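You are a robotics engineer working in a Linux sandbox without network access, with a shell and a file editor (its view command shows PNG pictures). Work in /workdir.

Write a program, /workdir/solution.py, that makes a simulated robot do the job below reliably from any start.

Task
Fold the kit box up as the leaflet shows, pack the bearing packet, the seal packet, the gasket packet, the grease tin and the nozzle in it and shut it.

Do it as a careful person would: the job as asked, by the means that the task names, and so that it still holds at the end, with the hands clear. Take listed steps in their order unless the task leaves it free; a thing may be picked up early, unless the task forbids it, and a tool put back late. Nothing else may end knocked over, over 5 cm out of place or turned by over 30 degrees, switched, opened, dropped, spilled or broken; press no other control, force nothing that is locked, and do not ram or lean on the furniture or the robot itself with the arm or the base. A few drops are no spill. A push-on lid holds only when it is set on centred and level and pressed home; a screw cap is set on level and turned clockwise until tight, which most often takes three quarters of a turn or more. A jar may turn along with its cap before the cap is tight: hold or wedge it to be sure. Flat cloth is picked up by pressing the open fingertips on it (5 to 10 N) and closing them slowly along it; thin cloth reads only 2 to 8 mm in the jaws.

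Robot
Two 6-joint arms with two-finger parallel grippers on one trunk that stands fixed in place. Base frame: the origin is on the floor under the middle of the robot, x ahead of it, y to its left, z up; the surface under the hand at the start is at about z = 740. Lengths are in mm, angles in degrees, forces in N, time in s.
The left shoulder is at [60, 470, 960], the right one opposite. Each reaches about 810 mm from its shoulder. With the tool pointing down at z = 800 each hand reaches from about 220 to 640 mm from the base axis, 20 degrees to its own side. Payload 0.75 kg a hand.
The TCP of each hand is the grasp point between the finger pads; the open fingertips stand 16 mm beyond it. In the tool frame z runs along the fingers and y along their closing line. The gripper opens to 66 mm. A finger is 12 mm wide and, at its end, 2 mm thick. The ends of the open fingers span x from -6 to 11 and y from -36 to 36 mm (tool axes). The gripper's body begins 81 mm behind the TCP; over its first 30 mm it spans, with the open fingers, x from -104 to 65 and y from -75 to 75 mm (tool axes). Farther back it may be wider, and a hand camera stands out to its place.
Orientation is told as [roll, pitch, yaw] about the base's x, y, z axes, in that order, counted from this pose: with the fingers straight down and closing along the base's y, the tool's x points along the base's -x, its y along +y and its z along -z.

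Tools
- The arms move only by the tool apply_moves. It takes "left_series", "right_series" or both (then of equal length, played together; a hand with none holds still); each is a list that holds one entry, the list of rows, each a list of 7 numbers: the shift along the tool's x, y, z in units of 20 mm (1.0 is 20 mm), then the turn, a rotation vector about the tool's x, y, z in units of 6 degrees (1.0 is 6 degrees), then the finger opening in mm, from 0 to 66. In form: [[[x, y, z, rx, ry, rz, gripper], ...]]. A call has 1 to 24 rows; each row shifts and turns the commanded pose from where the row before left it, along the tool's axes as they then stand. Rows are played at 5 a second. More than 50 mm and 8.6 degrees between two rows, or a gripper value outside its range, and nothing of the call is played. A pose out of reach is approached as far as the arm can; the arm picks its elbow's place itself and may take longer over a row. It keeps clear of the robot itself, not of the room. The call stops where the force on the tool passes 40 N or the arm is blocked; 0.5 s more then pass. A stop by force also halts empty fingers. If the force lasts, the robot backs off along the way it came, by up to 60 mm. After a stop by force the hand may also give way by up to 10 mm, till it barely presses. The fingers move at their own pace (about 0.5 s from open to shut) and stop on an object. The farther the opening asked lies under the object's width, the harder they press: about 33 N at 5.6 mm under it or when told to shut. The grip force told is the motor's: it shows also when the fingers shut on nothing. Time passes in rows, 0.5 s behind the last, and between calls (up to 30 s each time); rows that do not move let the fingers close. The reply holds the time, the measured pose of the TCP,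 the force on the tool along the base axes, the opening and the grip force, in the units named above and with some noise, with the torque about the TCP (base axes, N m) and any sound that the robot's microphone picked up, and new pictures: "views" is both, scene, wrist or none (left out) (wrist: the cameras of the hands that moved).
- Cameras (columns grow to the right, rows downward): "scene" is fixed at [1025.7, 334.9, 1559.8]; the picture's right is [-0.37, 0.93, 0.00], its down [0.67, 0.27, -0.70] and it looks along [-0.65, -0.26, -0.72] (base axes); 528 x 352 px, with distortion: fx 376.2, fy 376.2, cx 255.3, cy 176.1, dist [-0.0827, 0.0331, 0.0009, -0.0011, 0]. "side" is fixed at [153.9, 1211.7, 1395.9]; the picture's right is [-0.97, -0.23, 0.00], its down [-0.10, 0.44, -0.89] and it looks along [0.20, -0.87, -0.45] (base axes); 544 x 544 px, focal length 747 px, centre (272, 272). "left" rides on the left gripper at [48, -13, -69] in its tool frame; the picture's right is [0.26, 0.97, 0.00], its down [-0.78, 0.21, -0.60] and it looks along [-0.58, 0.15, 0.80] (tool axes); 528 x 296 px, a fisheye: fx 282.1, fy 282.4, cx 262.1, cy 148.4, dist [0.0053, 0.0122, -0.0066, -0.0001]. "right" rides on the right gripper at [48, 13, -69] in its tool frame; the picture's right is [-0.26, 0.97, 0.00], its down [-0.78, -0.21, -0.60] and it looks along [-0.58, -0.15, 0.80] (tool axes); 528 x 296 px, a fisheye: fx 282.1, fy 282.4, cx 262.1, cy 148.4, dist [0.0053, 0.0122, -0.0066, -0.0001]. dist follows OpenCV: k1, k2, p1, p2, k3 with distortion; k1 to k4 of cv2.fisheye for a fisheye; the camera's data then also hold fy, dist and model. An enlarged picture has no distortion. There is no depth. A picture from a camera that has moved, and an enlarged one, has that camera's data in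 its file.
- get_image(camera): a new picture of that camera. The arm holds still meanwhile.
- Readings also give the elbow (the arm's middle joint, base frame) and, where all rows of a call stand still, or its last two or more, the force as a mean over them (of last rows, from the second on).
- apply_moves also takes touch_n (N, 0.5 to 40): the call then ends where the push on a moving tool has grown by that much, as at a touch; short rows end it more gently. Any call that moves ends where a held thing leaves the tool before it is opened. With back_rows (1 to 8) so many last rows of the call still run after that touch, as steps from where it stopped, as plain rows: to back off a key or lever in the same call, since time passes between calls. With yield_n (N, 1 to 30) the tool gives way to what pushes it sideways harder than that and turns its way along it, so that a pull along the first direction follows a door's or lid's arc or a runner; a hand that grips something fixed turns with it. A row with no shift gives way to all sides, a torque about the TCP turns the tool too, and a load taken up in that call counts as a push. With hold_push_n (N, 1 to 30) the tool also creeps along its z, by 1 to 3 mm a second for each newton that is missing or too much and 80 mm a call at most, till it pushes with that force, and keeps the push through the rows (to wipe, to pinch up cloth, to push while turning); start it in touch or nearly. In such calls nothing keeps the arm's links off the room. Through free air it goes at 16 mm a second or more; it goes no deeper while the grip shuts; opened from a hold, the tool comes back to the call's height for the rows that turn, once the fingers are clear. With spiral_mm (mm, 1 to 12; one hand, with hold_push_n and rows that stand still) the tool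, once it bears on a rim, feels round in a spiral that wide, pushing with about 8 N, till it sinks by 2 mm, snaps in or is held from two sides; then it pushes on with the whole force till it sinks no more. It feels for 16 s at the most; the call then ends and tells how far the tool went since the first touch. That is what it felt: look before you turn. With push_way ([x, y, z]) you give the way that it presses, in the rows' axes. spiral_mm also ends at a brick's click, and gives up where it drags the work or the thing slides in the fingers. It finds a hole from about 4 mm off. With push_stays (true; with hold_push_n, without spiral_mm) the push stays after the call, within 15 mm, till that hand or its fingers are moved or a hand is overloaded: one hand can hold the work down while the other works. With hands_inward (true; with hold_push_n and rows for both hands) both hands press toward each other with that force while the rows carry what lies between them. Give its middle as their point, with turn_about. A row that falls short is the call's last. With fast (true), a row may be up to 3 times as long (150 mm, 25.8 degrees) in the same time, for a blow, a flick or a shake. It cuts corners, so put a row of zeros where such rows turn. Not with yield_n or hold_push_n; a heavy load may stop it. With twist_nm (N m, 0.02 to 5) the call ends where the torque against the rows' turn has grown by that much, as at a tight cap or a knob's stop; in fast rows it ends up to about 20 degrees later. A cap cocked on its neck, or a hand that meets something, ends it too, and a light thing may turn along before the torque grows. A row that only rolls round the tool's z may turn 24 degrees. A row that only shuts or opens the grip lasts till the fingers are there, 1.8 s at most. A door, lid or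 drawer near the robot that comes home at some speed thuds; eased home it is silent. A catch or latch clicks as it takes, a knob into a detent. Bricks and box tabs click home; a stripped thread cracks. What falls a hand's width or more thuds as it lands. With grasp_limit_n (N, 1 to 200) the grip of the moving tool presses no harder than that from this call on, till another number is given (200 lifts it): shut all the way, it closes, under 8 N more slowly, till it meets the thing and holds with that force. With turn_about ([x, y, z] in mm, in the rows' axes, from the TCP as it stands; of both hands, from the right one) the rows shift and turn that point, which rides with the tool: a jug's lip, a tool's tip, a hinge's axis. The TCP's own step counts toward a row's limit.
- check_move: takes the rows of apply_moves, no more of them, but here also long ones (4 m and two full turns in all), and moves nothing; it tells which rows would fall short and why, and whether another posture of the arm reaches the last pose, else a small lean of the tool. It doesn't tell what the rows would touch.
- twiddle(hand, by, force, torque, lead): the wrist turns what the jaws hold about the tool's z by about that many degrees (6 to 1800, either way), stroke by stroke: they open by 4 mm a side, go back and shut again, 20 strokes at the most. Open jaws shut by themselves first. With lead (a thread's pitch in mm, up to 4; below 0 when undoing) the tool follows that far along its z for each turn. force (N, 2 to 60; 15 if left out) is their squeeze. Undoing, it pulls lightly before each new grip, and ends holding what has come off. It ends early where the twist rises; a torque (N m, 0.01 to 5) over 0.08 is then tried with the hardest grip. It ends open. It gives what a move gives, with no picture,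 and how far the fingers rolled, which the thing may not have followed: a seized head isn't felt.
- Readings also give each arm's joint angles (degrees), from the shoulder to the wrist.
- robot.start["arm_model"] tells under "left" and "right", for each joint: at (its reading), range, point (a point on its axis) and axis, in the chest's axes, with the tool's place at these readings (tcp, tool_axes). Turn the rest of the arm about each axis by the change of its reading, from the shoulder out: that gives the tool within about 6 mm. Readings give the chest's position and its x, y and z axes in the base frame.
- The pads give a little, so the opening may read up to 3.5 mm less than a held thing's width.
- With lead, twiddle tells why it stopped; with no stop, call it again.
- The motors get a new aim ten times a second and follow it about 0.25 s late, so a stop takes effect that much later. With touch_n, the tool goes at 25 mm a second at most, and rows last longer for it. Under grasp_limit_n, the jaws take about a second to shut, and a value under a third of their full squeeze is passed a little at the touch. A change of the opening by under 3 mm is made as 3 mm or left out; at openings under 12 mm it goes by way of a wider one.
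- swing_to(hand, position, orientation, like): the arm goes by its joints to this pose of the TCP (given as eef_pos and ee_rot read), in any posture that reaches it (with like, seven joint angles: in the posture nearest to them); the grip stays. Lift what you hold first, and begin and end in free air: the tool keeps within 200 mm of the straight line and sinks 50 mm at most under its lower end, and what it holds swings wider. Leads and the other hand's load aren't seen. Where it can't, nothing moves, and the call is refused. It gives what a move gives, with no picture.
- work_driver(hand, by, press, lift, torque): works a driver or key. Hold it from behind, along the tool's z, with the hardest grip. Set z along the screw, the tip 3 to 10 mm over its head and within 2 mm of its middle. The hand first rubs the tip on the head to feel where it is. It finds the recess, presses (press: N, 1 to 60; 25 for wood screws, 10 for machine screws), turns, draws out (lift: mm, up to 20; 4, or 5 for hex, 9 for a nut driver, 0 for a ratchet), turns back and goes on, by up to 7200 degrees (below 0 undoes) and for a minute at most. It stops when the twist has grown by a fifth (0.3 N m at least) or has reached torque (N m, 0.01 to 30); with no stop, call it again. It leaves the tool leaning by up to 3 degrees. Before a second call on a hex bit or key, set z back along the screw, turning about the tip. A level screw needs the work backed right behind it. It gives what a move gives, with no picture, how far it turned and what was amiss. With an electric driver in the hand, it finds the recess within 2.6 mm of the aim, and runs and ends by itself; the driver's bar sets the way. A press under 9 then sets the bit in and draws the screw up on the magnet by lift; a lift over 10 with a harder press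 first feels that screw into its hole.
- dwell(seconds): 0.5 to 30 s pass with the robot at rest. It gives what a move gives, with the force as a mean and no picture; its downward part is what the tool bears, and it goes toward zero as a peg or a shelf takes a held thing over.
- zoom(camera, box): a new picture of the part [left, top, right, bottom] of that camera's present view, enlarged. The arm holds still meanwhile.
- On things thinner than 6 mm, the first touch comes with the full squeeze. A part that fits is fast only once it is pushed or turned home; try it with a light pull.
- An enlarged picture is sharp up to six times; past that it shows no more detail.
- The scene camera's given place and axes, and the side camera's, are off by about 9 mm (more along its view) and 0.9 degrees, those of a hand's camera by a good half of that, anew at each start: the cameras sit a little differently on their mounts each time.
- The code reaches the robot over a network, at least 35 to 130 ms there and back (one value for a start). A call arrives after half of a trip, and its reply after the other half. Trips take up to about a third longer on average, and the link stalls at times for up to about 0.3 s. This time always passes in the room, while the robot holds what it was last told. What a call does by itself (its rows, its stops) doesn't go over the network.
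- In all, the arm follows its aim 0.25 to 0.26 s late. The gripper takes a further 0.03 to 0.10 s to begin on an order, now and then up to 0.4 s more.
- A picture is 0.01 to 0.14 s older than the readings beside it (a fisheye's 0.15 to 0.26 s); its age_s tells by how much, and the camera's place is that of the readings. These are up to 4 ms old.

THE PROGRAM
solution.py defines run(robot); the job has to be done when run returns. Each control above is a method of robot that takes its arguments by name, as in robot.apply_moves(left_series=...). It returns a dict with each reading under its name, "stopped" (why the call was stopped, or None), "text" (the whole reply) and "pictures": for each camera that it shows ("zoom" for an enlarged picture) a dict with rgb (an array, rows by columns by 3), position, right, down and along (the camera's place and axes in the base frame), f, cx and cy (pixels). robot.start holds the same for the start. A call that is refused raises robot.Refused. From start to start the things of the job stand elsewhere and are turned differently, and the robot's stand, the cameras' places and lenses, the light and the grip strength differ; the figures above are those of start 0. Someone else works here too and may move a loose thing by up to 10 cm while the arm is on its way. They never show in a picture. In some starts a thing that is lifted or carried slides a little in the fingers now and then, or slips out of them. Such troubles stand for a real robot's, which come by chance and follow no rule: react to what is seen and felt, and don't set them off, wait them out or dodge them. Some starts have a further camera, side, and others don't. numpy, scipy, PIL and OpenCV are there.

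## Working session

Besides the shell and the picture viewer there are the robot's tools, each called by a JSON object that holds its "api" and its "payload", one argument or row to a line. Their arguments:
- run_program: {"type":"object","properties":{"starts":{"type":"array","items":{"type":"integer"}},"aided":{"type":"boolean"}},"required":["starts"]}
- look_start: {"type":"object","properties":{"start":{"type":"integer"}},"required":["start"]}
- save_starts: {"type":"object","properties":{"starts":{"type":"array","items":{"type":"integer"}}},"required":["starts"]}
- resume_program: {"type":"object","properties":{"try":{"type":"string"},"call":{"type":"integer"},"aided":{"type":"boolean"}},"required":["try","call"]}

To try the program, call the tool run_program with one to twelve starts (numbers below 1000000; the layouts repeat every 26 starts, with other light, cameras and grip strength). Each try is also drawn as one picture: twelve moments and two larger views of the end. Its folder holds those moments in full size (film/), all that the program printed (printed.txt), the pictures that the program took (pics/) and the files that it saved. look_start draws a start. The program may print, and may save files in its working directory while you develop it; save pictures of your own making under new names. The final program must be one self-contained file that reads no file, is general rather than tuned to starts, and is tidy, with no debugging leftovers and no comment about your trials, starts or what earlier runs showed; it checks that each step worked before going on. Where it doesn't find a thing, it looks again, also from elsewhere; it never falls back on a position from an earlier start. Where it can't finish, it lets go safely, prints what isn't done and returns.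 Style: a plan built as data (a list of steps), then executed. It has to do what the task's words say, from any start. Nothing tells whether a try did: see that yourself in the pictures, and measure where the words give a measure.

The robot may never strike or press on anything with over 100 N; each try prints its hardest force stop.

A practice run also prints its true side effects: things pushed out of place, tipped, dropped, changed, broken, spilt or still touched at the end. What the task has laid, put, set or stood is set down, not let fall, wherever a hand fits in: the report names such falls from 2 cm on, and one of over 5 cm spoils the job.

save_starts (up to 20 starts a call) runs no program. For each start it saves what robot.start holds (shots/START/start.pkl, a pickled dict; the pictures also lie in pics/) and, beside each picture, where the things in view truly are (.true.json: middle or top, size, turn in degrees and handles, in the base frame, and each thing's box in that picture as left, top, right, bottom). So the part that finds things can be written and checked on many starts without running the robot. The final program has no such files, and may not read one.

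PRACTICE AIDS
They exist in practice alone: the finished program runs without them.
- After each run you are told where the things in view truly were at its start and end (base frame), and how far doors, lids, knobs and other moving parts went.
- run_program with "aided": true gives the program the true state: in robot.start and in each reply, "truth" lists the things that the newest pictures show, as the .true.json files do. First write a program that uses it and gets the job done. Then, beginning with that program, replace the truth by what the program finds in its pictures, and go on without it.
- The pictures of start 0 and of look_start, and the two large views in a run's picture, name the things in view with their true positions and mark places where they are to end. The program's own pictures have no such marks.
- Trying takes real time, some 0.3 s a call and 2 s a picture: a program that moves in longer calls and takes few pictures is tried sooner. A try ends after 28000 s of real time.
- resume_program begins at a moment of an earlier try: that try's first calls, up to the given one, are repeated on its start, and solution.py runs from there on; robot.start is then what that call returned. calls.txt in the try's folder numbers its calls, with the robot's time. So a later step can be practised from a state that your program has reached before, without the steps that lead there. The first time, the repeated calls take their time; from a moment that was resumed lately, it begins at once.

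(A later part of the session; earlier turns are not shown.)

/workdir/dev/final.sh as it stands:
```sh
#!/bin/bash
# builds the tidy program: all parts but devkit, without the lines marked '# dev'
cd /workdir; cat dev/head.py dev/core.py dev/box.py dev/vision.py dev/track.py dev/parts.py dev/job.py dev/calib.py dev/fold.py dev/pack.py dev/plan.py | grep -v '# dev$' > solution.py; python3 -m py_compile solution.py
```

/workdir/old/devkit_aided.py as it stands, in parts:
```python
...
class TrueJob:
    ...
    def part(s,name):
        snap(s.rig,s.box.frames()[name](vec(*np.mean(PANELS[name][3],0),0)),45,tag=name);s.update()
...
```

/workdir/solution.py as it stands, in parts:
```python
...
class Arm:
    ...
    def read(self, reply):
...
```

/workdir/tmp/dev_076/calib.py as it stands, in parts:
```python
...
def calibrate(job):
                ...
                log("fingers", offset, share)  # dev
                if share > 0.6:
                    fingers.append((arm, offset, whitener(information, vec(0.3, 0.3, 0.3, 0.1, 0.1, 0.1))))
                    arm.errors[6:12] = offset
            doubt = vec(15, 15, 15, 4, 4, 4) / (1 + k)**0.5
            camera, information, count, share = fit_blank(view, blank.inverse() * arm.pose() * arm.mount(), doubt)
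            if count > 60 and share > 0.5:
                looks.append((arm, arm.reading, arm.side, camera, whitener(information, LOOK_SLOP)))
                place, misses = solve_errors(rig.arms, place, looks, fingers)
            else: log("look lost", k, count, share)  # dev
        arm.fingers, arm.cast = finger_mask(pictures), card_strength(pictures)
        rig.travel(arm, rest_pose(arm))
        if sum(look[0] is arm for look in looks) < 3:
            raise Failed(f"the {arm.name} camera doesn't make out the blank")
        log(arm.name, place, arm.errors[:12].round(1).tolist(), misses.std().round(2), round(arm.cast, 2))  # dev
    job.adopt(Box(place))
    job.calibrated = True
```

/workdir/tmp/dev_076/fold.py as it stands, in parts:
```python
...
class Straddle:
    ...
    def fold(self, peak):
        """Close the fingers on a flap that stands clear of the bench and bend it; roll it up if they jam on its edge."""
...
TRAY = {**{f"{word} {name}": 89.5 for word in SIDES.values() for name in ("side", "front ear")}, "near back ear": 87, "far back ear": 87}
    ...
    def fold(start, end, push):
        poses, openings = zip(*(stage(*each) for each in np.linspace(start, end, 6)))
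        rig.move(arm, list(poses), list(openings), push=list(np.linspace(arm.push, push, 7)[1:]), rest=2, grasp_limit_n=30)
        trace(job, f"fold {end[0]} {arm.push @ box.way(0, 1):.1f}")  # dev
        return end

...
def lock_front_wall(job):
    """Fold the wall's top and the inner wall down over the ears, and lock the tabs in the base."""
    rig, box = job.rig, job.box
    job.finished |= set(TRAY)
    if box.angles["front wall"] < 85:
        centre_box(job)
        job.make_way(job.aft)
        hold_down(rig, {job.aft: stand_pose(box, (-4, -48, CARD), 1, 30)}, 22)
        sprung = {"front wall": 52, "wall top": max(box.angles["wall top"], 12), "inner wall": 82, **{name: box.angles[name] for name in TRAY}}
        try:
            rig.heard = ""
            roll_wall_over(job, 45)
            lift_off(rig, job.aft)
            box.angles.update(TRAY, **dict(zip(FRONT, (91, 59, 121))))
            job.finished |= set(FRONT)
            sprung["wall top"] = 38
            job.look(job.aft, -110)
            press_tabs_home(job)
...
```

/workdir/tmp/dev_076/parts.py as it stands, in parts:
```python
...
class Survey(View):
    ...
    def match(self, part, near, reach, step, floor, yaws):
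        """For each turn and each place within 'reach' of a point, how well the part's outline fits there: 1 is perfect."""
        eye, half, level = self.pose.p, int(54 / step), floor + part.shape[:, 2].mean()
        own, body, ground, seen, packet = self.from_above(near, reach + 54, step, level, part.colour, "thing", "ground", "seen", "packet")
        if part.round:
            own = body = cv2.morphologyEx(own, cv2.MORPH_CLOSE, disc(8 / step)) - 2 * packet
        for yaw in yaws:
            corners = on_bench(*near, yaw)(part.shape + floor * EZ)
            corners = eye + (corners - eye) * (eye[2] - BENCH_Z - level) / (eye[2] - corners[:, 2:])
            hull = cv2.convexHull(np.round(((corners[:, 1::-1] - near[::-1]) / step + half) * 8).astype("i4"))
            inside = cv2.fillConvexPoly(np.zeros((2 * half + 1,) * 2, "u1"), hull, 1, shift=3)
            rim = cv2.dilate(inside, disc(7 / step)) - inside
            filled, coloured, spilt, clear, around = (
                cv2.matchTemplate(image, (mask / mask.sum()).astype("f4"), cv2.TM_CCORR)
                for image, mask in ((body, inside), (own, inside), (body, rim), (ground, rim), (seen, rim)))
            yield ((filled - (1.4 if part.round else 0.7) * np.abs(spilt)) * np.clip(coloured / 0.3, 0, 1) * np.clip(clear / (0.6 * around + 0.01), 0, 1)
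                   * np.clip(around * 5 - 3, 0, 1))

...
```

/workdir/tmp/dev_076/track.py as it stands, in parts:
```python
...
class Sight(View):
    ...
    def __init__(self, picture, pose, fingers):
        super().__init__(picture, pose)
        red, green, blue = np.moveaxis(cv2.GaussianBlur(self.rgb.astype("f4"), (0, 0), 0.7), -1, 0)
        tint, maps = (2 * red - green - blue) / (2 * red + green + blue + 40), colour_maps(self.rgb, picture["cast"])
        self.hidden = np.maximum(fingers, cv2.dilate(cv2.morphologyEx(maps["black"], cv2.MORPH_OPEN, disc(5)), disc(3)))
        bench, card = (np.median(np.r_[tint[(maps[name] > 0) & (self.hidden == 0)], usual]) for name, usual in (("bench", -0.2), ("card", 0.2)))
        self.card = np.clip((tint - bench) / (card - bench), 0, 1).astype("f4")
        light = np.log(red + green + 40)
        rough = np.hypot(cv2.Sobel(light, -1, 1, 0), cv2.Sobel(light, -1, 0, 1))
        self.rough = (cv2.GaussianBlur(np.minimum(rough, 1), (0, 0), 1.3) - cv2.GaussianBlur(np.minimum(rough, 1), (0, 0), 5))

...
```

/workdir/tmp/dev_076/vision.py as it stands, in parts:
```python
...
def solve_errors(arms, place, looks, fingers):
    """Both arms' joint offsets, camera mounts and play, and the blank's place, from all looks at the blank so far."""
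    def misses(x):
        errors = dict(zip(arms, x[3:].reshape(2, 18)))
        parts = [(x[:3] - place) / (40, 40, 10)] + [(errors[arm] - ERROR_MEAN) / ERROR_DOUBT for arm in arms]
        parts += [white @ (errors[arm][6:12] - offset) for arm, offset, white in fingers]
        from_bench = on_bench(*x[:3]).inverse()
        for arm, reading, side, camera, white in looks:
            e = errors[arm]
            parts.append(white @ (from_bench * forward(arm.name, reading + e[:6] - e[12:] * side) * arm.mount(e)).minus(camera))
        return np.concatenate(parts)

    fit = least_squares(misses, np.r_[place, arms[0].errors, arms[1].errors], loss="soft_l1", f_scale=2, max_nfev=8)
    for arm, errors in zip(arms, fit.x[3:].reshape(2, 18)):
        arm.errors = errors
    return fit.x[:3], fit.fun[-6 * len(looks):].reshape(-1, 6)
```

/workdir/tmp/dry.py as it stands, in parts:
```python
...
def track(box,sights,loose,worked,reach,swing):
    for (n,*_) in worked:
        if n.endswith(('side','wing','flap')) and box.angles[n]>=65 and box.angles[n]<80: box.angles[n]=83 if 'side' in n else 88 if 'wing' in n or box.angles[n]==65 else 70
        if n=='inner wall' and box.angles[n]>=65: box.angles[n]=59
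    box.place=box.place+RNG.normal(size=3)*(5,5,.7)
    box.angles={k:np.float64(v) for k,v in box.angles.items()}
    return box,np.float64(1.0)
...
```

```bash
cd /workdir; cat dev/pack.py
```

```text
# ---------------------------------------------------------------- handling the parts

SURVEY = [(400, 330, 0), (620, 330, -10), (420, 480, 20), (400, 170, -20), (420, 480, -60)]
CARRY = 38.0
GENTLE = 8.0


def arm_for(job, part):
    return job.rig.left if part.place[1] > 0 else job.rig.right


def survey(job, arm):
    """Pictures of the bench on this arm's side, one after the other; from other headings after a mishap."""
    job.make_way(arm)
    for x, y, heading in SURVEY:
        job.rig.travel(arm, look_pose(arm, vec(x, y * arm.sign, BENCH_Z), 400, heading - 20 * job.retrying, -8), 66, rest=1)
        job.surveys.append(Survey(*job.rig.picture(arm), arm.fingers))
        yield job.surveys[-1]


def find_parts(job, *names):
    """Look over the bench for these parts, or for all, first with the arm on whose side they were; closer at doubtful ones."""
    parts = [job.parts[name] for name in names or job.parts]
    scores = dict.fromkeys(parts, 0.4)

    def seek(view, part, middle, reach):
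        score, place = view.find_part(part, middle, reach)
        if score > scores[part]:
            scores[part], part.place = score, place

    for arm in sorted(job.rig.arms, key=lambda arm: bool(names) and arm is not arm_for(job, parts[0])):
        for view in survey(job, arm):
            for part in parts:
                if scores[part] < 0.88:
                    seek(view, part, vec(480, 320 * arm.sign), 280)
            if names and min(scores.values()) > 0.75:
                return
    for part in parts:
        if 0.4 < scores[part] < 0.7:
            arm = arm_for(job, part)
            job.make_way(arm)
            job.rig.travel(arm, look_pose(arm, vec(*part.place[:2], BENCH_Z), 270, -20, -8), 66, rest=1)
            seek(Survey(*job.rig.picture(arm), arm.fingers), part, part.place, 40)
    log_parts(job, scores)  # dev
    if min(scores.values()) <= 0.6:
        raise Failed(f"the {min(scores, key=scores.get).name} isn't to be seen")


def hover_pose(grasp, back=75):
    return grasp.shifted(grasp.R @ vec(20, 0, -back))


def opening_for(part, width):
    return min(width + 12, 66) if part.floor else 66


def grasps(job, arm, part):
    """The ways to take a part, the most upright and easy first: the tool's pose and the part's width between the fingers."""
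    found, others = [], job.obstacles(part)
    for heading, skew in ([(heading, 0) for heading in range(0, 360, 15)] if part.round else
                          [(heading, skew) for heading in range(0, 360, 90) for skew in (0, -12, 12, -24, 24)]):
        eye, width = turn(EZ, part.place[2] + heading + skew) @ EX, part.size[int(heading % 180 == 0)] + abs(skew) / 6
        for tilt in range(0, 55, 6):
            point = vec(*part.place[:2], BENCH_Z + part.floor + part.tips + tilt / 12) - eye * tilt / 12
            grasp = placed(point, tool_axes(leaning(-eye, tilt), eye), TIP)
            strain = arm.strain([grasp, hover_pose(grasp), grasp.shifted(CARRY * EZ)])
            if strain < 1.02:
                cramped = max(8 - clearance(grasp, opening_for(part, width), others), 0)
                found.append((tilt + 3 * abs(skew) * width / 40 + 8 * max(strain, 0.5) + 8 * cramped + 5 * (eye @ arm.away(point) + 1),
                              grasp, width))
                break
    if not found:
        raise Failed(f"the {part.name} is out of reach")
    return [entry[1:] for entry in sorted(found, key=lambda entry: entry[0])]


def tilt_of(pose):
    return np.degrees(np.arccos(np.clip(-pose.R[2, 2], -1, 1)))


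def holds(arm, width):
    return width - 9 < arm.width < width + 5 and arm.squeeze > 1.5


def come_to(job, arm, part, fits):
    """Bring the open hand over a part, looking at it on the way till it stays where it was seen. Gives the grasp and the width."""
    rig, looks = job.rig, 0
    for _ in range(8):
        choices = grasps(job, arm, part)
        grasp, width = next((choice for choice in choices if fits(*choice)), choices[0])
        if looks == 2:
            return grasp, width
        if looks:
            rig.travel(arm, hover_pose(grasp, part.size[2] + 18), 66, rest=1)
        else:
            rig.travel(arm, hover_pose(grasp), 66, rest=1)
        score, place = Survey(*rig.picture(arm), arm.fingers).find_part(part, part.place, 24 if looks else 120)
        log_close(job, part, score, place)  # dev
        if score > 0.72:
            looks, part.place = (looks + 1) * (np.linalg.norm(place[:2] - part.place[:2]) < 20), place
        elif looks:
            looks = 0
        else:
            find_parts(job, part.name)
            if arm_for(job, part) is not arm:
                break
    raise Failed(f"the {part.name} isn't where it was")


def take(job, arm, part, fits=lambda grasp, width: True):
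    """Take a part by its sides; a grasp that 'fits' is preferred. Gives the tool's pose on it and the width held."""
    rig = job.rig
    job.make_way(arm)
    if part.floor:
        grasp, width = grasps(job, arm, part)[0]
        rig.travel(arm, grasp.shifted(HOVER * EZ), opening_for(part, width))
    else:
        grasp, width = come_to(job, arm, part, fits)
    along, depth = grasp.R[:, 2], (part.size[2] - part.tips) / -grasp.R[2, 2]
    rig.move(arm, grasp.shifted(-(depth + 10) * along), pace=12)
    rig.settle(arm)
    rig.move(arm, grasp, pace=6, rest=2)
    log("   down", part.name, (arm.pose().p - grasp.p).round(1))  # dev
    if arm.pose().p[2] > grasp.p[2] + 8:
        raise Failed(f"a finger has come down on the {part.name}")
    rig.settle(arm, 1.2)
    grasp = arm.pose()
    rig.move(arm, arm.target(), 0, rest=3, grasp_limit_n=GENTLE)
    log("   took", part.name, width, arm.width, arm.squeeze, "tilt", round(tilt_of(grasp)))  # dev
    if not holds(arm, width):
        raise Failed(f"the {part.name} isn't between the fingers")
    return grasp, width


def carrying_way(job, arm, part, grasp, goal, vias):
    """Poses that take a held part to over 'goal' by way of level points, no higher than what it passes asks."""
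    corners = np.array([grasp.p[:2], *vias, goal.p[:2]])
    lengths = np.r_[0, np.cumsum(np.linalg.norm(np.diff(corners, axis=0), axis=1))] + 1e-6 * np.arange(len(corners))
    spin = (turn_of(goal.R @ grasp.R.T), turn_of(goal.R @ grasp.R.T) * (1 - 360 / (np.linalg.norm(turn_of(goal.R @ grasp.R.T)) + 1e-6)))
    others, radius, ways = job.obstacles(part), np.linalg.norm(part.shape[:, :2], axis=1).max(), []
    for rotation in spin:
        way, heights = [], []
        for share in np.linspace(0, 1, int(max(lengths[-1] / 15, np.linalg.norm(rotation) / 6)) + 2):
            spot = [np.interp(share * lengths[-1], lengths, corners[:, k]) for k in (0, 1)]
            pose = Pose(np.r_[spot, grasp.p[2]], turn_by(rotation * share) @ grasp.R)
            under = others[np.linalg.norm(others[:, :2] - spot, axis=1) < radius + 12, 2] - BENCH_Z + 17
            height = max([CARRY, *under])
            while clearance(pose.shifted(height * EZ), arm.width, others) < 8 and height < 200:
                height += 5
            way.append(pose)
            heights.append(height)
        heights = ndimage.maximum_filter1d(heights, 3)
        heights = np.minimum(np.maximum.accumulate(heights), np.maximum.accumulate(heights[::-1])[::-1])
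        ways.append([within_reach(arm, pose.shifted(height * EZ)) for pose, height in zip(way, heights)])
    return min(ways, key=lambda way: max(arm.strain(way), 1.05) + len(way) / 1000)


def within_reach(arm, pose):
    """The pose, tipped outward about the fingertips as far as the reach asks."""
    poses = [pose.about(pose(TIP), np.cross(arm.away(pose.p), EZ), tilt) for tilt in range(0, 21, 2)]
    return next((each for each in poses if arm.strain([each]) < 0.9), pose)


def carry(job, arm, part, grasp, width, goal, vias=()):
    """Take a held part to where the tool's pose is 'goal', set it down and let go; if the way is blocked, put it back."""
    rig, way, goal = job.rig, [grasp] + carrying_way(job, arm, part, grasp, goal, vias), within_reach(arm, goal)
    log("   carry", len(way), "top", round(max(pose.p[2] for pose in way) - grasp.p[2]), "tilt", round(tilt_of(goal)))  # dev
    trouble, rig.carrying, part.lifted = None, True, True
    try:
        rig.move(arm, way[1:], pace=16)
        rig.settle(arm, 1.2)
    except Failed as stop:
        trouble, goal = stop, grasp
    finally:
        rig.carrying = False
    if not holds(arm, width):
        part.place[:2], part.floor, part.fallen = arm.pose().p[:2], 0.0, True
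        raise Failed(f"the {part.name} has slipped from the fingers")
    if trouble:
        passed = int(np.argmin([np.linalg.norm(pose.p - arm.pose().p) for pose in way]))
        rig.move(arm, way[max(passed, 1):0:-1], pace=16)
    part.place = np.r_[(goal * grasp.inverse())(vec(*part.place[:2], BENCH_Z))[:2], part.place[2] + turn_of(goal.R @ grasp.R.T)[2]]
    rig.move(arm, goal.shifted(10 * EZ), pace=10)
    rig.settle(arm, 1.5)
    rig.move(arm, goal, pace=4, rest=1)
    log("   set", part.name, (arm.pose().p - goal.p).round(1), arm.width, arm.squeeze)  # dev
    part.fallen = not holds(arm, width)
    rig.move(arm, arm.target(), min(width + 9, 66), rest=3)
    rig.move(arm, arm.target().shifted(-(part.size[2] + 40) * arm.target().R[:, 2]), pace=10)
    if trouble:
        raise trouble


def in_the_way(job, spot, margin=0.0):
    """Whether a part that stands here would be in the way of the box or of the hands that fold it."""
    point = vec(*spot[:2], BENCH_Z)
    x, y, _ = np.abs(Box(job.home).base().inverse()(point) + (0, 30, 0)) - margin
    if (x < 215 and y < 318) or (x < 130 and y < 375 and Box(job.home).base().inverse()(point)[1] < 0):
        return True
    outline = np.array(both_halves(sum(OUTLINE, [])), "f4")
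    return any(cv2.pointPolygonTest(outline, tuple(box.base().inverse()(point)[:2]), True) > -55 - margin for box in way_home(job))


def free_spot(job, arm, part):
    """The nearest place for a part that is on bare bench, out of the way, in easy reach and apart from the others."""
    spots = [vec(x, y * arm.sign) for x in range(340, 581, 15) for y in range(300, 541, 15)]
    others = [other.place[:2] for other in job.parts.values() if other is not part]
    for apart in (95, 75):
        for spot in sorted(spots, key=lambda spot: np.linalg.norm(spot - part.place[:2])):
            if (np.linalg.norm(spot - arm.shoulder[:2]) < 530 and min(np.linalg.norm(spot - other) for other in others) > apart
                    and not in_the_way(job, spot, 12)
                    and max(view.from_above(spot, 44, 4.0, 0, "bench")[0].mean() for view in job.surveys) > 0.93):
                return spot
    raise Failed(f"there is no free place for the {part.name}")


def set_aside(job, part):
    """Move a part to a free place."""
    arm = arm_for(job, part)
    free_spot(job, arm, part)
    grasp, width = take(job, arm, part)
    point, spot = vec(*part.place[:2], BENCH_Z), vec(*free_spot(job, arm, part), BENCH_Z)
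    goals = [grasp.about(point, EZ, degrees).shifted(spot - point) for degrees in range(-90, 91, 10)]
    if tilt_of(grasp) < 4:
        goal = min(goals, key=lambda goal: max(arm.strain([goal]), 0.6) + (goal.R[:, 0] @ arm.away(spot)) / 10)
    else:
        goal = min(goals, key=lambda goal: max(arm.strain([goal]), 0.8) + np.linalg.norm(goal.minus(grasp)[3:]) / 200)
    carry(job, arm, part, grasp, width, goal)


def clear_bench(job):
    """Move the parts that are in the way of the folding."""
    for _ in range(3):
        moving = [part for part in job.parts.values() if in_the_way(job, part.place)]
        if not moving:
            return
        for part in sorted(moving, key=lambda part: -abs(part.place[1])):
            set_aside(job, part)
        find_parts(job)
    raise Failed("the parts stay in the way")


def slot_of(job, part):
    return job.box.at(part.slot[0], part.slot[1] * job.box.flip, CARD)


def seen_in_box(job, arm, part, over=None):
    """Look from close above where the part was last, and at the whole box: whether the part stands inside. Notes its place."""
    box, shots = job.box, []
    if np.all(np.abs(box.base().inverse()(vec(*part.place[:2], BENCH_Z))[:2]) < 80):
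        job.make_way(arm)
        job.rig.travel(arm, over or hover_pose(grasps(job, arm, part)[0][0]), 66, rest=2)
        shots.append((*job.rig.picture(arm), arm.fingers))
    shots += job.look(arm, 0)
    found = [Survey(*shot).find_part(part, box.at(0, 0), 80, CARD) for shot in shots]
    log("   scores", *[round(float(score), 2) for score, _ in found])  # dev
    for score, place in sorted(found, key=lambda entry: -entry[0]):
        if score > 0.3 and score + 0.2 * (not part.fallen and np.linalg.norm(place[:2] - part.place[:2]) < 20) > 0.5:
            others = [np.linalg.norm(other.place[:2] - place[:2]) for other in job.parts.values() if other is not part and other.floor]
            if min(others, default=99) > 28 and np.all(np.abs(box.base().inverse()(vec(*place[:2], BENCH_Z))[:2]) < (68, 60)):
                log_close(job, part, score, place)  # dev
                part.place, part.floor = place, CARD
                return True
    return False


def pack(job, name):
    """Set a part down in its place in the box, and see that it stands there."""
    part, box = job.parts[name], job.box
    if part.lifted and job.retrying and seen_in_box(job, job.fore, part):
        arm = job.fore
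        grasp, width = grasps(job, arm, part)[0]
        if not part.fallen or clearance(grasp, opening_for(part, width), job.obstacles(part)) < -1:
            return
    else:
        part.floor = 0.0
        centre_tray(job)
        arm = arm_for(job, part)
        if tilt_of(grasps(job, arm, part)[0][0]) > 7:
            set_aside(job, part)
    grasp, width = take(job, arm, part, lambda grasp, width: tilt_of(grasp) < 7 and width == part.size[1])
    point, slot = vec(*part.place[:2], BENCH_Z + part.floor), slot_of(job, part)
    eye = box.way(0, arm.sign * box.flip) if part.round else box.way(-1, 0)
    spin = np.degrees(np.arctan2(eye[1], eye[0]) - np.arctan2(grasp.R[1, 0], grasp.R[0, 0]))
    x, y, _ = box.base().inverse()(point)
    vias = [box.at(150, via)[:2] for via, needed in ((-360, y < -200 and x < 145), (-110, y < -130)) if needed]
    carry(job, arm, part, grasp, width, grasp.about(point, EZ, spin).shifted(slot - point), vias)
    if not seen_in_box(job, arm, part, arm.target()):
        raise Failed(f"the {name} isn't in the box")
```

```bash
cd /workdir; cat tmp/edlib.py; python3 - <<'EOF'
import re
def sub(path, a, b):
    s = open(path).read()
    assert s.count(a) == 1, (path, a, s.count(a))
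    open(path, "w").write(s.replace(a, b))
sub("dev/calib.py", "place, misses = solve_errors(rig.arms, place, looks, fingers)", "place = solve_errors(rig.arms, place, looks, fingers)")
sub("dev/calib.py", "misses.std().round(2), ", "")
sub("dev/vision.py", "    return fit.x[:3], fit.fun[-6 * len(looks):].reshape(-1, 6)", "    return fit.x[:3]")
sub("dev/vision.py", '''"""Both arms' joint offsets, camera mounts and play, and the blank's place, from all looks at the blank so far."""''',
    '''"""Fit both arms' joint offsets, camera mounts and play to all looks at the blank so far. Gives the blank's place."""''')
sub("dev/track.py", '''        bench, card = (np.median(np.r_[tint[(maps[name] > 0) & (self.hidden == 0)], usual]) for name, usual in (("bench", -0.2), ("card", 0.2)))''',
'''        bench, card = (np.median(np.r_[tint[(maps[name] > 0) & (self.hidden == 0)], usual])
                       for name, usual in (("bench", -0.2), ("card", 0.2)))''')
sub("dev/parts.py", '''            yield ((filled - (1.4 if part.round else 0.7) * np.abs(spilt)) * np.clip(coloured / 0.3, 0, 1) * np.clip(clear / (0.6 * around + 0.01), 0, 1)
                   * np.clip(around * 5 - 3, 0, 1))''',
'''            yield ((filled - (1.4 if part.round else 0.7) * np.abs(spilt)) * np.clip(coloured / 0.3, 0, 1)
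                   * np.clip(clear / (0.6 * around + 0.01), 0, 1) * np.clip(around * 5 - 3, 0, 1))''')
sub("dev/fold.py", '''        sprung = {"front wall": 52, "wall top": max(box.angles["wall top"], 12), "inner wall": 82, **{name: box.angles[name] for name in TRAY}}''',
'''        sprung = {"front wall": 52, "wall top": max(box.angles["wall top"], 12), "inner wall": 82,
                  **{name: box.angles[name] for name in TRAY}}''')
EOF
grep -n "solve_errors" dev/*.py; dev/final.sh; awk 'length>140{print FILENAME": "FNR": "length}' solution.py; python3 -m pyflakes solution.py 2>&1 | head; wc -l solution.py; grep -n -i -E "start [0-9]|run [0-9]|trial|debug|log\(|trace\(|open\(|pickle|truth" solution.py | head; diff <(cat tmp/dev_076/{core,box,vision,track,parts,job,calib,fold,pack,plan}.py | grep -v '# dev$') solution.py
```

```text
def sub(path,a,b,n=1):
    path='/workdir/dev/'+path if '/' not in path else path
    s=open(path).read(); assert s.count(a)>=1,(path,a); assert n!=1 or s.count(a)==1,(path,a,s.count(a)); open(path,'w').write(s.replace(a,b))
def cut(path,start,end,new):
    path='/workdir/dev/'+path if '/' not in path else path
    s=open(path).read(); i=s.index(start); j=s.index(end,i+1) if end else len(s); open(path,'w').write(s[:i]+new+s[j:])
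dev/calib.py:59:                place = solve_errors(rig.arms, place, looks, fingers)
dev/vision.py:189:def solve_errors(arms, place, looks, fingers):
python3.13: No module named pyflakes
2251 solution.py
735:        light = np.log(red + green + 40)
0a1,6
> """Fold the kit box, pack the five parts in it and shut it.
> 
> The hands' cameras follow the box as a model of hinged panels, and the flat blank serves to learn the arms' errors.
> Folded card springs back, so each crease is bent past its place first. PLAN, at the end, lists the steps;
> each one looks at its result and is tried again after a mishap."""
> 
644c650
<     """Both arms' joint offsets, camera mounts and play, and the blank's place, from all looks at the blank so far."""
---
>     """Fit both arms' joint offsets, camera mounts and play to all looks at the blank so far. Gives the blank's place."""
658c664
<     return fit.x[:3], fit.fun[-6 * len(looks):].reshape(-1, 6)
---
>     return fit.x[:3]
726c732,733
<         bench, card = (np.median(np.r_[tint[(maps[name] > 0) & (self.hidden == 0)], usual]) for name, usual in (("bench", -0.2), ("card", 0.2)))
---
>         bench, card = (np.median(np.r_[tint[(maps[name] > 0) & (self.hidden == 0)], usual])
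>                        for name, usual in (("bench", -0.2), ("card", 0.2)))
968,969c975,976
<             yield ((filled - (1.4 if part.round else 0.7) * np.abs(spilt)) * np.clip(coloured / 0.3, 0, 1) * np.clip(clear / (0.6 * around + 0.01), 0, 1)
<                    * np.clip(around * 5 - 3, 0, 1))
---
>             yield ((filled - (1.4 if part.round else 0.7) * np.abs(spilt)) * np.clip(coloured / 0.3, 0, 1)
>                    * np.clip(clear / (0.6 * around + 0.01), 0, 1) * np.clip(around * 5 - 3, 0, 1))
1135c1142
<                 place, misses = solve_errors(rig.arms, place, looks, fingers)
---
>                 place = solve_errors(rig.arms, place, looks, fingers)
1678c1685,1686
<         sprung = {"front wall": 52, "wall top": max(box.angles["wall top"], 12), "inner wall": 82, **{name: box.angles[name] for name in TRAY}}
---
>         sprung = {"front wall": 52, "wall top": max(box.angles["wall top"], 12), "inner wall": 82,
>                   **{name: box.angles[name] for name in TRAY}}
```

```bash
cd /workdir; ls runs | sed 's/.*_start//' | sort -n | uniq | tr '\n' ' '; echo; ls shots | sort -n | tr '\n' ' '; cp solution.py tmp/final_077.py; df -h /workdir | tail -1
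```

```text
0 1 2 3 4 5 6 7 8 9 10 11 12 13 14 15 16 17 18 19 20 21 22 23 24 25 26 27 28 30 31 33 35 36 38 39 41 43 
0 1 2 3 4 5 6 7 8 9 10 11 12 13 14 15 16 17 18 19 20 21 22 23 24 25 /dev/vda        252G   15G   67G  18% /
```

{"api": "run_program", "payload": {
  "starts": [55,58,60,63,66,68,70,71,72,74,75,76],
  "aided": false
}}

```text
start 55: the program ran to its end; ended at 2383 s after 1078 calls; force stops 1, the hardest at 46 N; side effects: none; picture: runs/077_start55/film.png
truly, at the start (base frame, mm): kit box middle [424.0, 20.0, 741.0], turned -178.0 degrees; bearing packet middle [369.0, 285.0, 754.0], turned 129.0 degrees; kit box inside top [424.0, 18.0, 743.0], turned -178.0 degrees; seal packet middle [592.0, 396.0, 753.0], turned -67.0 degrees; gasket packet middle [522.0, 373.0, 749.0], turned -116.0 degrees; grease tin middle [415.0, -393.0, 751.0], turned -133.0 degrees; nozzle middle [500.0, -419.0, 755.0], turned 162.0 degrees; kit box right back ear middle [317.0, -88.0, 741.0], turned to 0.0 degrees (shut 90.0, open 0.0); kit box back wall middle [427.0, -86.0, 741.0], turned to -0.0 degrees (shut 90.0, open 0.0); kit box right lid wing middle [330.0, -192.0, 741.0], turned to 0.0 degrees (shut 90.0, open 0.0); kit box right side middle [314.0, 16.0, 741.0], turned to 0.0 degrees (shut 90.0, open 0.0); kit box lid middle [430.0, -186.0, 741.0], turned to 0.0 degrees (shut 90.0, open 0.0); kit box right front ear middle [311.0, 124.0, 741.0], turned to -0.0 degrees (shut 90.0, open 0.0); kit box left back ear middle [537.0, -82.0, 741.0], turned to 0.0 degrees (shut 90.0, open 0.0); kit box lid flap middle [432.0, -281.0, 741.0], turned to 0.0 degrees (shut 90.0, open 0.0); kit box left lid wing middle [530.0, -186.0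, 741.0], turned to 0.0 degrees (shut 90.0, open 0.0)
truly, at the end (base frame, mm): kit box middle [396.0, 4.0, 741.0], turned 177.0 degrees; bearing packet middle [353.0, 27.0, 757.0], turned 177.0 degrees; kit box inside top [396.0, 2.0, 743.0], turned 177.0 degrees; seal packet middle [400.0, 21.0, 756.0], turned -94.0 degrees; gasket packet middle [452.0, 17.0, 752.0], turned -92.0 degrees; grease tin middle [363.0, -24.0, 754.0], turned -66.0 degrees; nozzle middle [425.0, -36.0, 758.0], turned -112.0 degrees; kit box right front ear middle [343.0, 85.0, 765.0], turned to 89.6 degrees (shut 90.0, open 0.0); kit box wall top middle [400.0, 82.0, 789.0], turned to 87.0 degrees (shut 90.0, open 0.0); kit box right back ear middle [332.0, -71.0, 765.0], turned to 89.5 degrees (shut 90.0, open 0.0); kit box front wall middle [400.0, 85.0, 765.0], turned to 89.4 degrees (shut 90.0, open 0.0); kit box back wall middle [392.0, -79.0, 765.0], turned to 88.4 degrees (shut 90.0, open 0.0); kit box inner wall middle [400.0, 78.0, 766.0], turned to 92.1 degrees (shut 90.0, open 0.0); kit box lid flap middle [400.0, 74.0, 763.0], turned to 85.8 degrees (shut 90.0, open 0.0); kit box left back ear middle [452.0, -78.0, 765.0], turned to 89.5 degrees (shut 90.0, open 0.0); kit box left front ear middle [458.0, 79.0, 765.0], turned to 89.6 degrees (shut 90.0, open 0.0)
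truly, parts that move: kit box right back ear turns from 90 (shut) to 0 (open) degrees: 0 at the start, -25.8 to 166.4 on the way, 89.5 at the end; kit box back wall turns from 90 (shut) to 0 (open) degrees: -0 at the start, -1.7 to 88.4 on the way, 88.4 at the end; kit box right lid wing turns from 90 (shut) to 0 (open) degrees: 0 at the start, -0.1 to 156.3 on the way, 87.8 at the end; kit box right side turns from 90 (shut) to 0 (open) degrees: 0 at the start, 0 to 147.1 on the way, 89.5 at the end; kit box lid turns from 90 (shut) to 0 (open) degrees: 0 at the start, -0.6 to 94.1 on the way, 94.1 at the end; kit box right front ear turns from 90 (shut) to 0 (open) degrees: -0 at the start, -25.4 to 166.7 on the way, 89.6 at the end; kit box left back ear turns from 90 (shut) to 0 (open) degrees: 0 at the start, -7.3 to 167.5 on the way, 89.5 at the end; kit box lid flap turns from 90 (shut) to 0 (open) degrees: 0 at the start, 0 to 141.6 on the way, 85.8 at the end
The box is folded, packed and shut.

start 58: the program ran to its end; ended at 2449 s after 1129 calls; force stops 2, the hardest at 40 N; side effects: none; picture: runs/077_start58/film.png
truly, at the start (base frame, mm): kit box middle [417.0, 29.0, 741.0], turned -178.0 degrees; bearing packet middle [303.0, 379.0, 754.0], turned 88.0 degrees; kit box inside top [417.0, 27.0, 743.0], turned -178.0 degrees; seal packet middle [483.0, 292.0, 753.0], turned -178.0 degrees; gasket packet middle [298.0, 456.0, 749.0], turned -98.0 degrees; grease tin middle [280.0, -314.0, 751.0], turned 73.0 degrees; nozzle middle [444.0, -349.0, 755.0], turned 8.0 degrees; kit box right back ear middle [310.0, -79.0, 741.0], turned to 0.0 degrees (shut 90.0, open 0.0); kit box back wall middle [420.0, -77.0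, 741.0], turned to -0.0 degrees (shut 90.0, open 0.0); kit box right side middle [307.0, 25.0, 741.0], turned to 0.0 degrees (shut 90.0, open 0.0); kit box right lid wing middle [323.0, -183.0, 741.0], turned to 0.0 degrees (shut 90.0, open 0.0); kit box lid middle [423.0, -177.0, 741.0], turned to 0.0 degrees (shut 90.0, open 0.0); kit box right front ear middle [304.0, 133.0, 741.0], turned to -0.0 degrees (shut 90.0, open 0.0); kit box left back ear middle [530.0, -73.0, 741.0], turned to 0.0 degrees (shut 90.0, open 0.0); kit box front wall middle [414.0, 134.0, 741.0], turned to -0.0 degrees (shut 90.0, open 0.0); kit box left side middle [527.0, 32.0, 741.0], turned to 0.0 degrees (shut 90.0, open 0.0)
truly, at the end (base frame, mm): kit box middle [398.0, -3.0, 741.0], turned 178.0 degrees; bearing packet middle [354.0, 20.0, 757.0], turned 87.0 degrees; kit box inside top [398.0, -5.0, 743.0], turned 178.0 degrees; seal packet middle [405.0, 18.0, 756.0], turned 178.0 degrees; gasket packet middle [451.0, 16.0, 752.0], turned -93.0 degrees; grease tin middle [366.0, -42.0, 754.0], turned 121.0 degrees; nozzle middle [425.0, -44.0, 758.0], turned 71.0 degrees; kit box right front ear middle [343.0, 77.0, 765.0], turned to 89.6 degrees (shut 90.0, open 0.0); kit box right back ear middle [336.0, -80.0, 765.0], turned to 89.4 degrees (shut 90.0, open 0.0); kit box wall top middle [401.0, 75.0, 789.0], turned to 86.2 degrees (shut 90.0, open 0.0); kit box back wall middle [396.0, -86.0, 765.0], turned to 88.2 degrees (shut 90.0, open 0.0); kit box front wall middle [401.0, 78.0, 765.0], turned to 89.4 degrees (shut 90.0, open 0.0); kit box inner wall middle [400.0, 71.0, 766.0], turned to 92.9 degrees (shut 90.0, open 0.0); kit box lid flap middle [400.0, 67.0,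 763.0], turned to 85.5 degrees (shut 90.0, open 0.0); kit box left back ear middle [456.0, -84.0, 765.0], turned to 89.4 degrees (shut 90.0, open 0.0); kit box left front ear middle [458.0, 73.0, 765.0], turned to 89.6 degrees (shut 90.0, open 0.0)
truly, parts that move: kit box right back ear turns from 90 (shut) to 0 (open) degrees: 0 at the start, -19.6 to 166.3 on the way, 89.4 at the end; kit box back wall turns from 90 (shut) to 0 (open) degrees: -0 at the start, -1.8 to 88.2 on the way, 88.2 at the end; kit box right side turns from 90 (shut) to 0 (open) degrees: 0 at the start, 0 to 144.8 on the way, 89.6 at the end; kit box right lid wing turns from 90 (shut) to 0 (open) degrees: 0 at the start, 0 to 165.6 on the way, 89.8 at the end; kit box lid turns from 90 (shut) to 0 (open) degrees: 0 at the start, -0.6 to 94.3 on the way, 94.3 at the end; kit box right front ear turns from 90 (shut) to 0 (open) degrees: -0 at the start, -19.2 to 164.7 on the way, 89.6 at the end; kit box left back ear turns from 90 (shut) to 0 (open) degrees: 0 at the start, -4.1 to 168.5 on the way, 89.4 at the end; kit box front wall turns from 90 (shut) to 0 (open) degrees: -0 at the start, -2 to 93 on the way, 89.4 at the end
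The box is folded, packed and shut.

start 60: the program ran to its end; ended at 2352 s after 1028 calls; force stops 1, the hardest at 52 N; side effects: none; picture: runs/077_start60/film.png
truly, at the start (base frame, mm): kit box middle [424.0, 88.0, 741.0], turned -172.0 degrees; bearing packet middle [319.0, 383.0, 754.0], turned -29.0 degrees; kit box inside top [424.0, 86.0, 743.0], turned -172.0 degrees; seal packet middle [433.0, 351.0, 753.0], turned 106.0 degrees; gasket packet middle [528.0, 358.0, 749.0], turned 113.0 degrees; grease tin middle [358.0, -279.0, 751.0], turned 91.0 degrees; nozzle middle [441.0, -342.0, 755.0], turned -123.0 degrees; kit box right lid wing middle [354.0, -132.0, 741.0], turned to 0.0 degrees (shut 90.0, open 0.0); kit box right back ear middle [330.0, -31.0, 741.0], turned to 0.0 degrees (shut 90.0, open 0.0); kit box lid middle [453.0, -115.0, 741.0], turned to 0.0 degrees (shut 90.0, open 0.0); kit box back wall middle [439.0, -16.0, 741.0], turned to -0.0 degrees (shut 90.0, open 0.0); kit box right side middle [315.0, 72.0, 741.0], turned to 0.0 degrees (shut 90.0, open 0.0); kit box lid flap middle [466.0, -210.0, 741.0], turned to 0.0 degrees (shut 90.0, open 0.0); kit box left lid wing middle [552.0, -104.0, 741.0], turned to 0.0 degrees (shut 90.0, open 0.0); kit box left back ear middle [547.0, 0.0, 741.0], turned to 0.0 degrees (shut 90.0, open 0.0); kit box inner wall middle [401.0, 245.0, 741.0], turned to 0.0 degrees (shut 90.0, open 0.0)
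truly, at the end (base frame, mm): kit box middle [400.0, 7.0, 741.0], turned 179.0 degrees; bearing packet middle [350.0, 27.0, 757.0], turned -2.0 degrees; kit box inside top [400.0, 5.0, 743.0], turned 179.0 degrees; seal packet middle [403.0, 26.0, 756.0], turned 88.0 degrees; gasket packet middle [455.0, 22.0, 752.0], turned 88.0 degrees; grease tin middle [365.0, -30.0, 754.0], turned 130.0 degrees; nozzle middle [427.0, -31.0, 758.0], turned -63.0 degrees; kit box right front ear middle [344.0, 87.0, 765.0], turned to 89.6 degrees (shut 90.0, open 0.0); kit box wall top middle [401.0, 86.0, 789.0], turned to 85.2 degrees (shut 90.0, open 0.0); kit box right back ear middle [338.0, -70.0, 765.0], turned to 89.4 degrees (shut 90.0, open 0.0); kit box back wall middle [398.0, -75.0, 765.0], turned to 87.8 degrees (shut 90.0, open 0.0); kit box front wall middle [401.0, 89.0, 765.0], turned to 89.4 degrees (shut 90.0, open 0.0); kit box inner wall middle [401.0, 82.0, 766.0], turned to 93.9 degrees (shut 90.0, open 0.0); kit box lid flap middle [401.0, 77.0, 763.0], turned to 85.1 degrees (shut 90.0, open 0.0); kit box left back ear middle [458.0, -73.0, 765.0], turned to 89.4 degrees (shut 90.0, open 0.0); kit box left front ear middle [459.0, 84.0, 765.0], turned to 89.6 degrees (shut 90.0, open 0.0)
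truly, parts that move: kit box right lid wing turns from 90 (shut) to 0 (open) degrees: 0 at the start, 0 to 155.5 on the way, 87.8 at the end; kit box right back ear turns from 90 (shut) to 0 (open) degrees: 0 at the start, -27.7 to 165.4 on the way, 89.4 at the end; kit box lid turns from 90 (shut) to 0 (open) degrees: 0 at the start, -1.2 to 94.6 on the way, 94.6 at the end; kit box back wall turns from 90 (shut) to 0 (open) degrees: -0 at the start, -0.2 to 87.8 on the way, 87.8 at the end; kit box right side turns from 90 (shut) to 0 (open) degrees: 0 at the start, 0 to 147.9 on the way, 89.6 at the end; kit box lid flap turns from 90 (shut) to 0 (open) degrees: 0 at the start, 0 to 142.4 on the way, 85.1 at the end; kit box left lid wing turns from 90 (shut) to 0 (open) degrees: 0 at the start, 0 to 160.6 on the way, 91.5 at the end; kit box left back ear turns from 90 (shut) to 0 (open) degrees: 0 at the start, -10.3 to 167.6 on the way, 89.4 at the end
clear the working place: the grease tin has slipped from the fingers
The box is folded, packed and shut.

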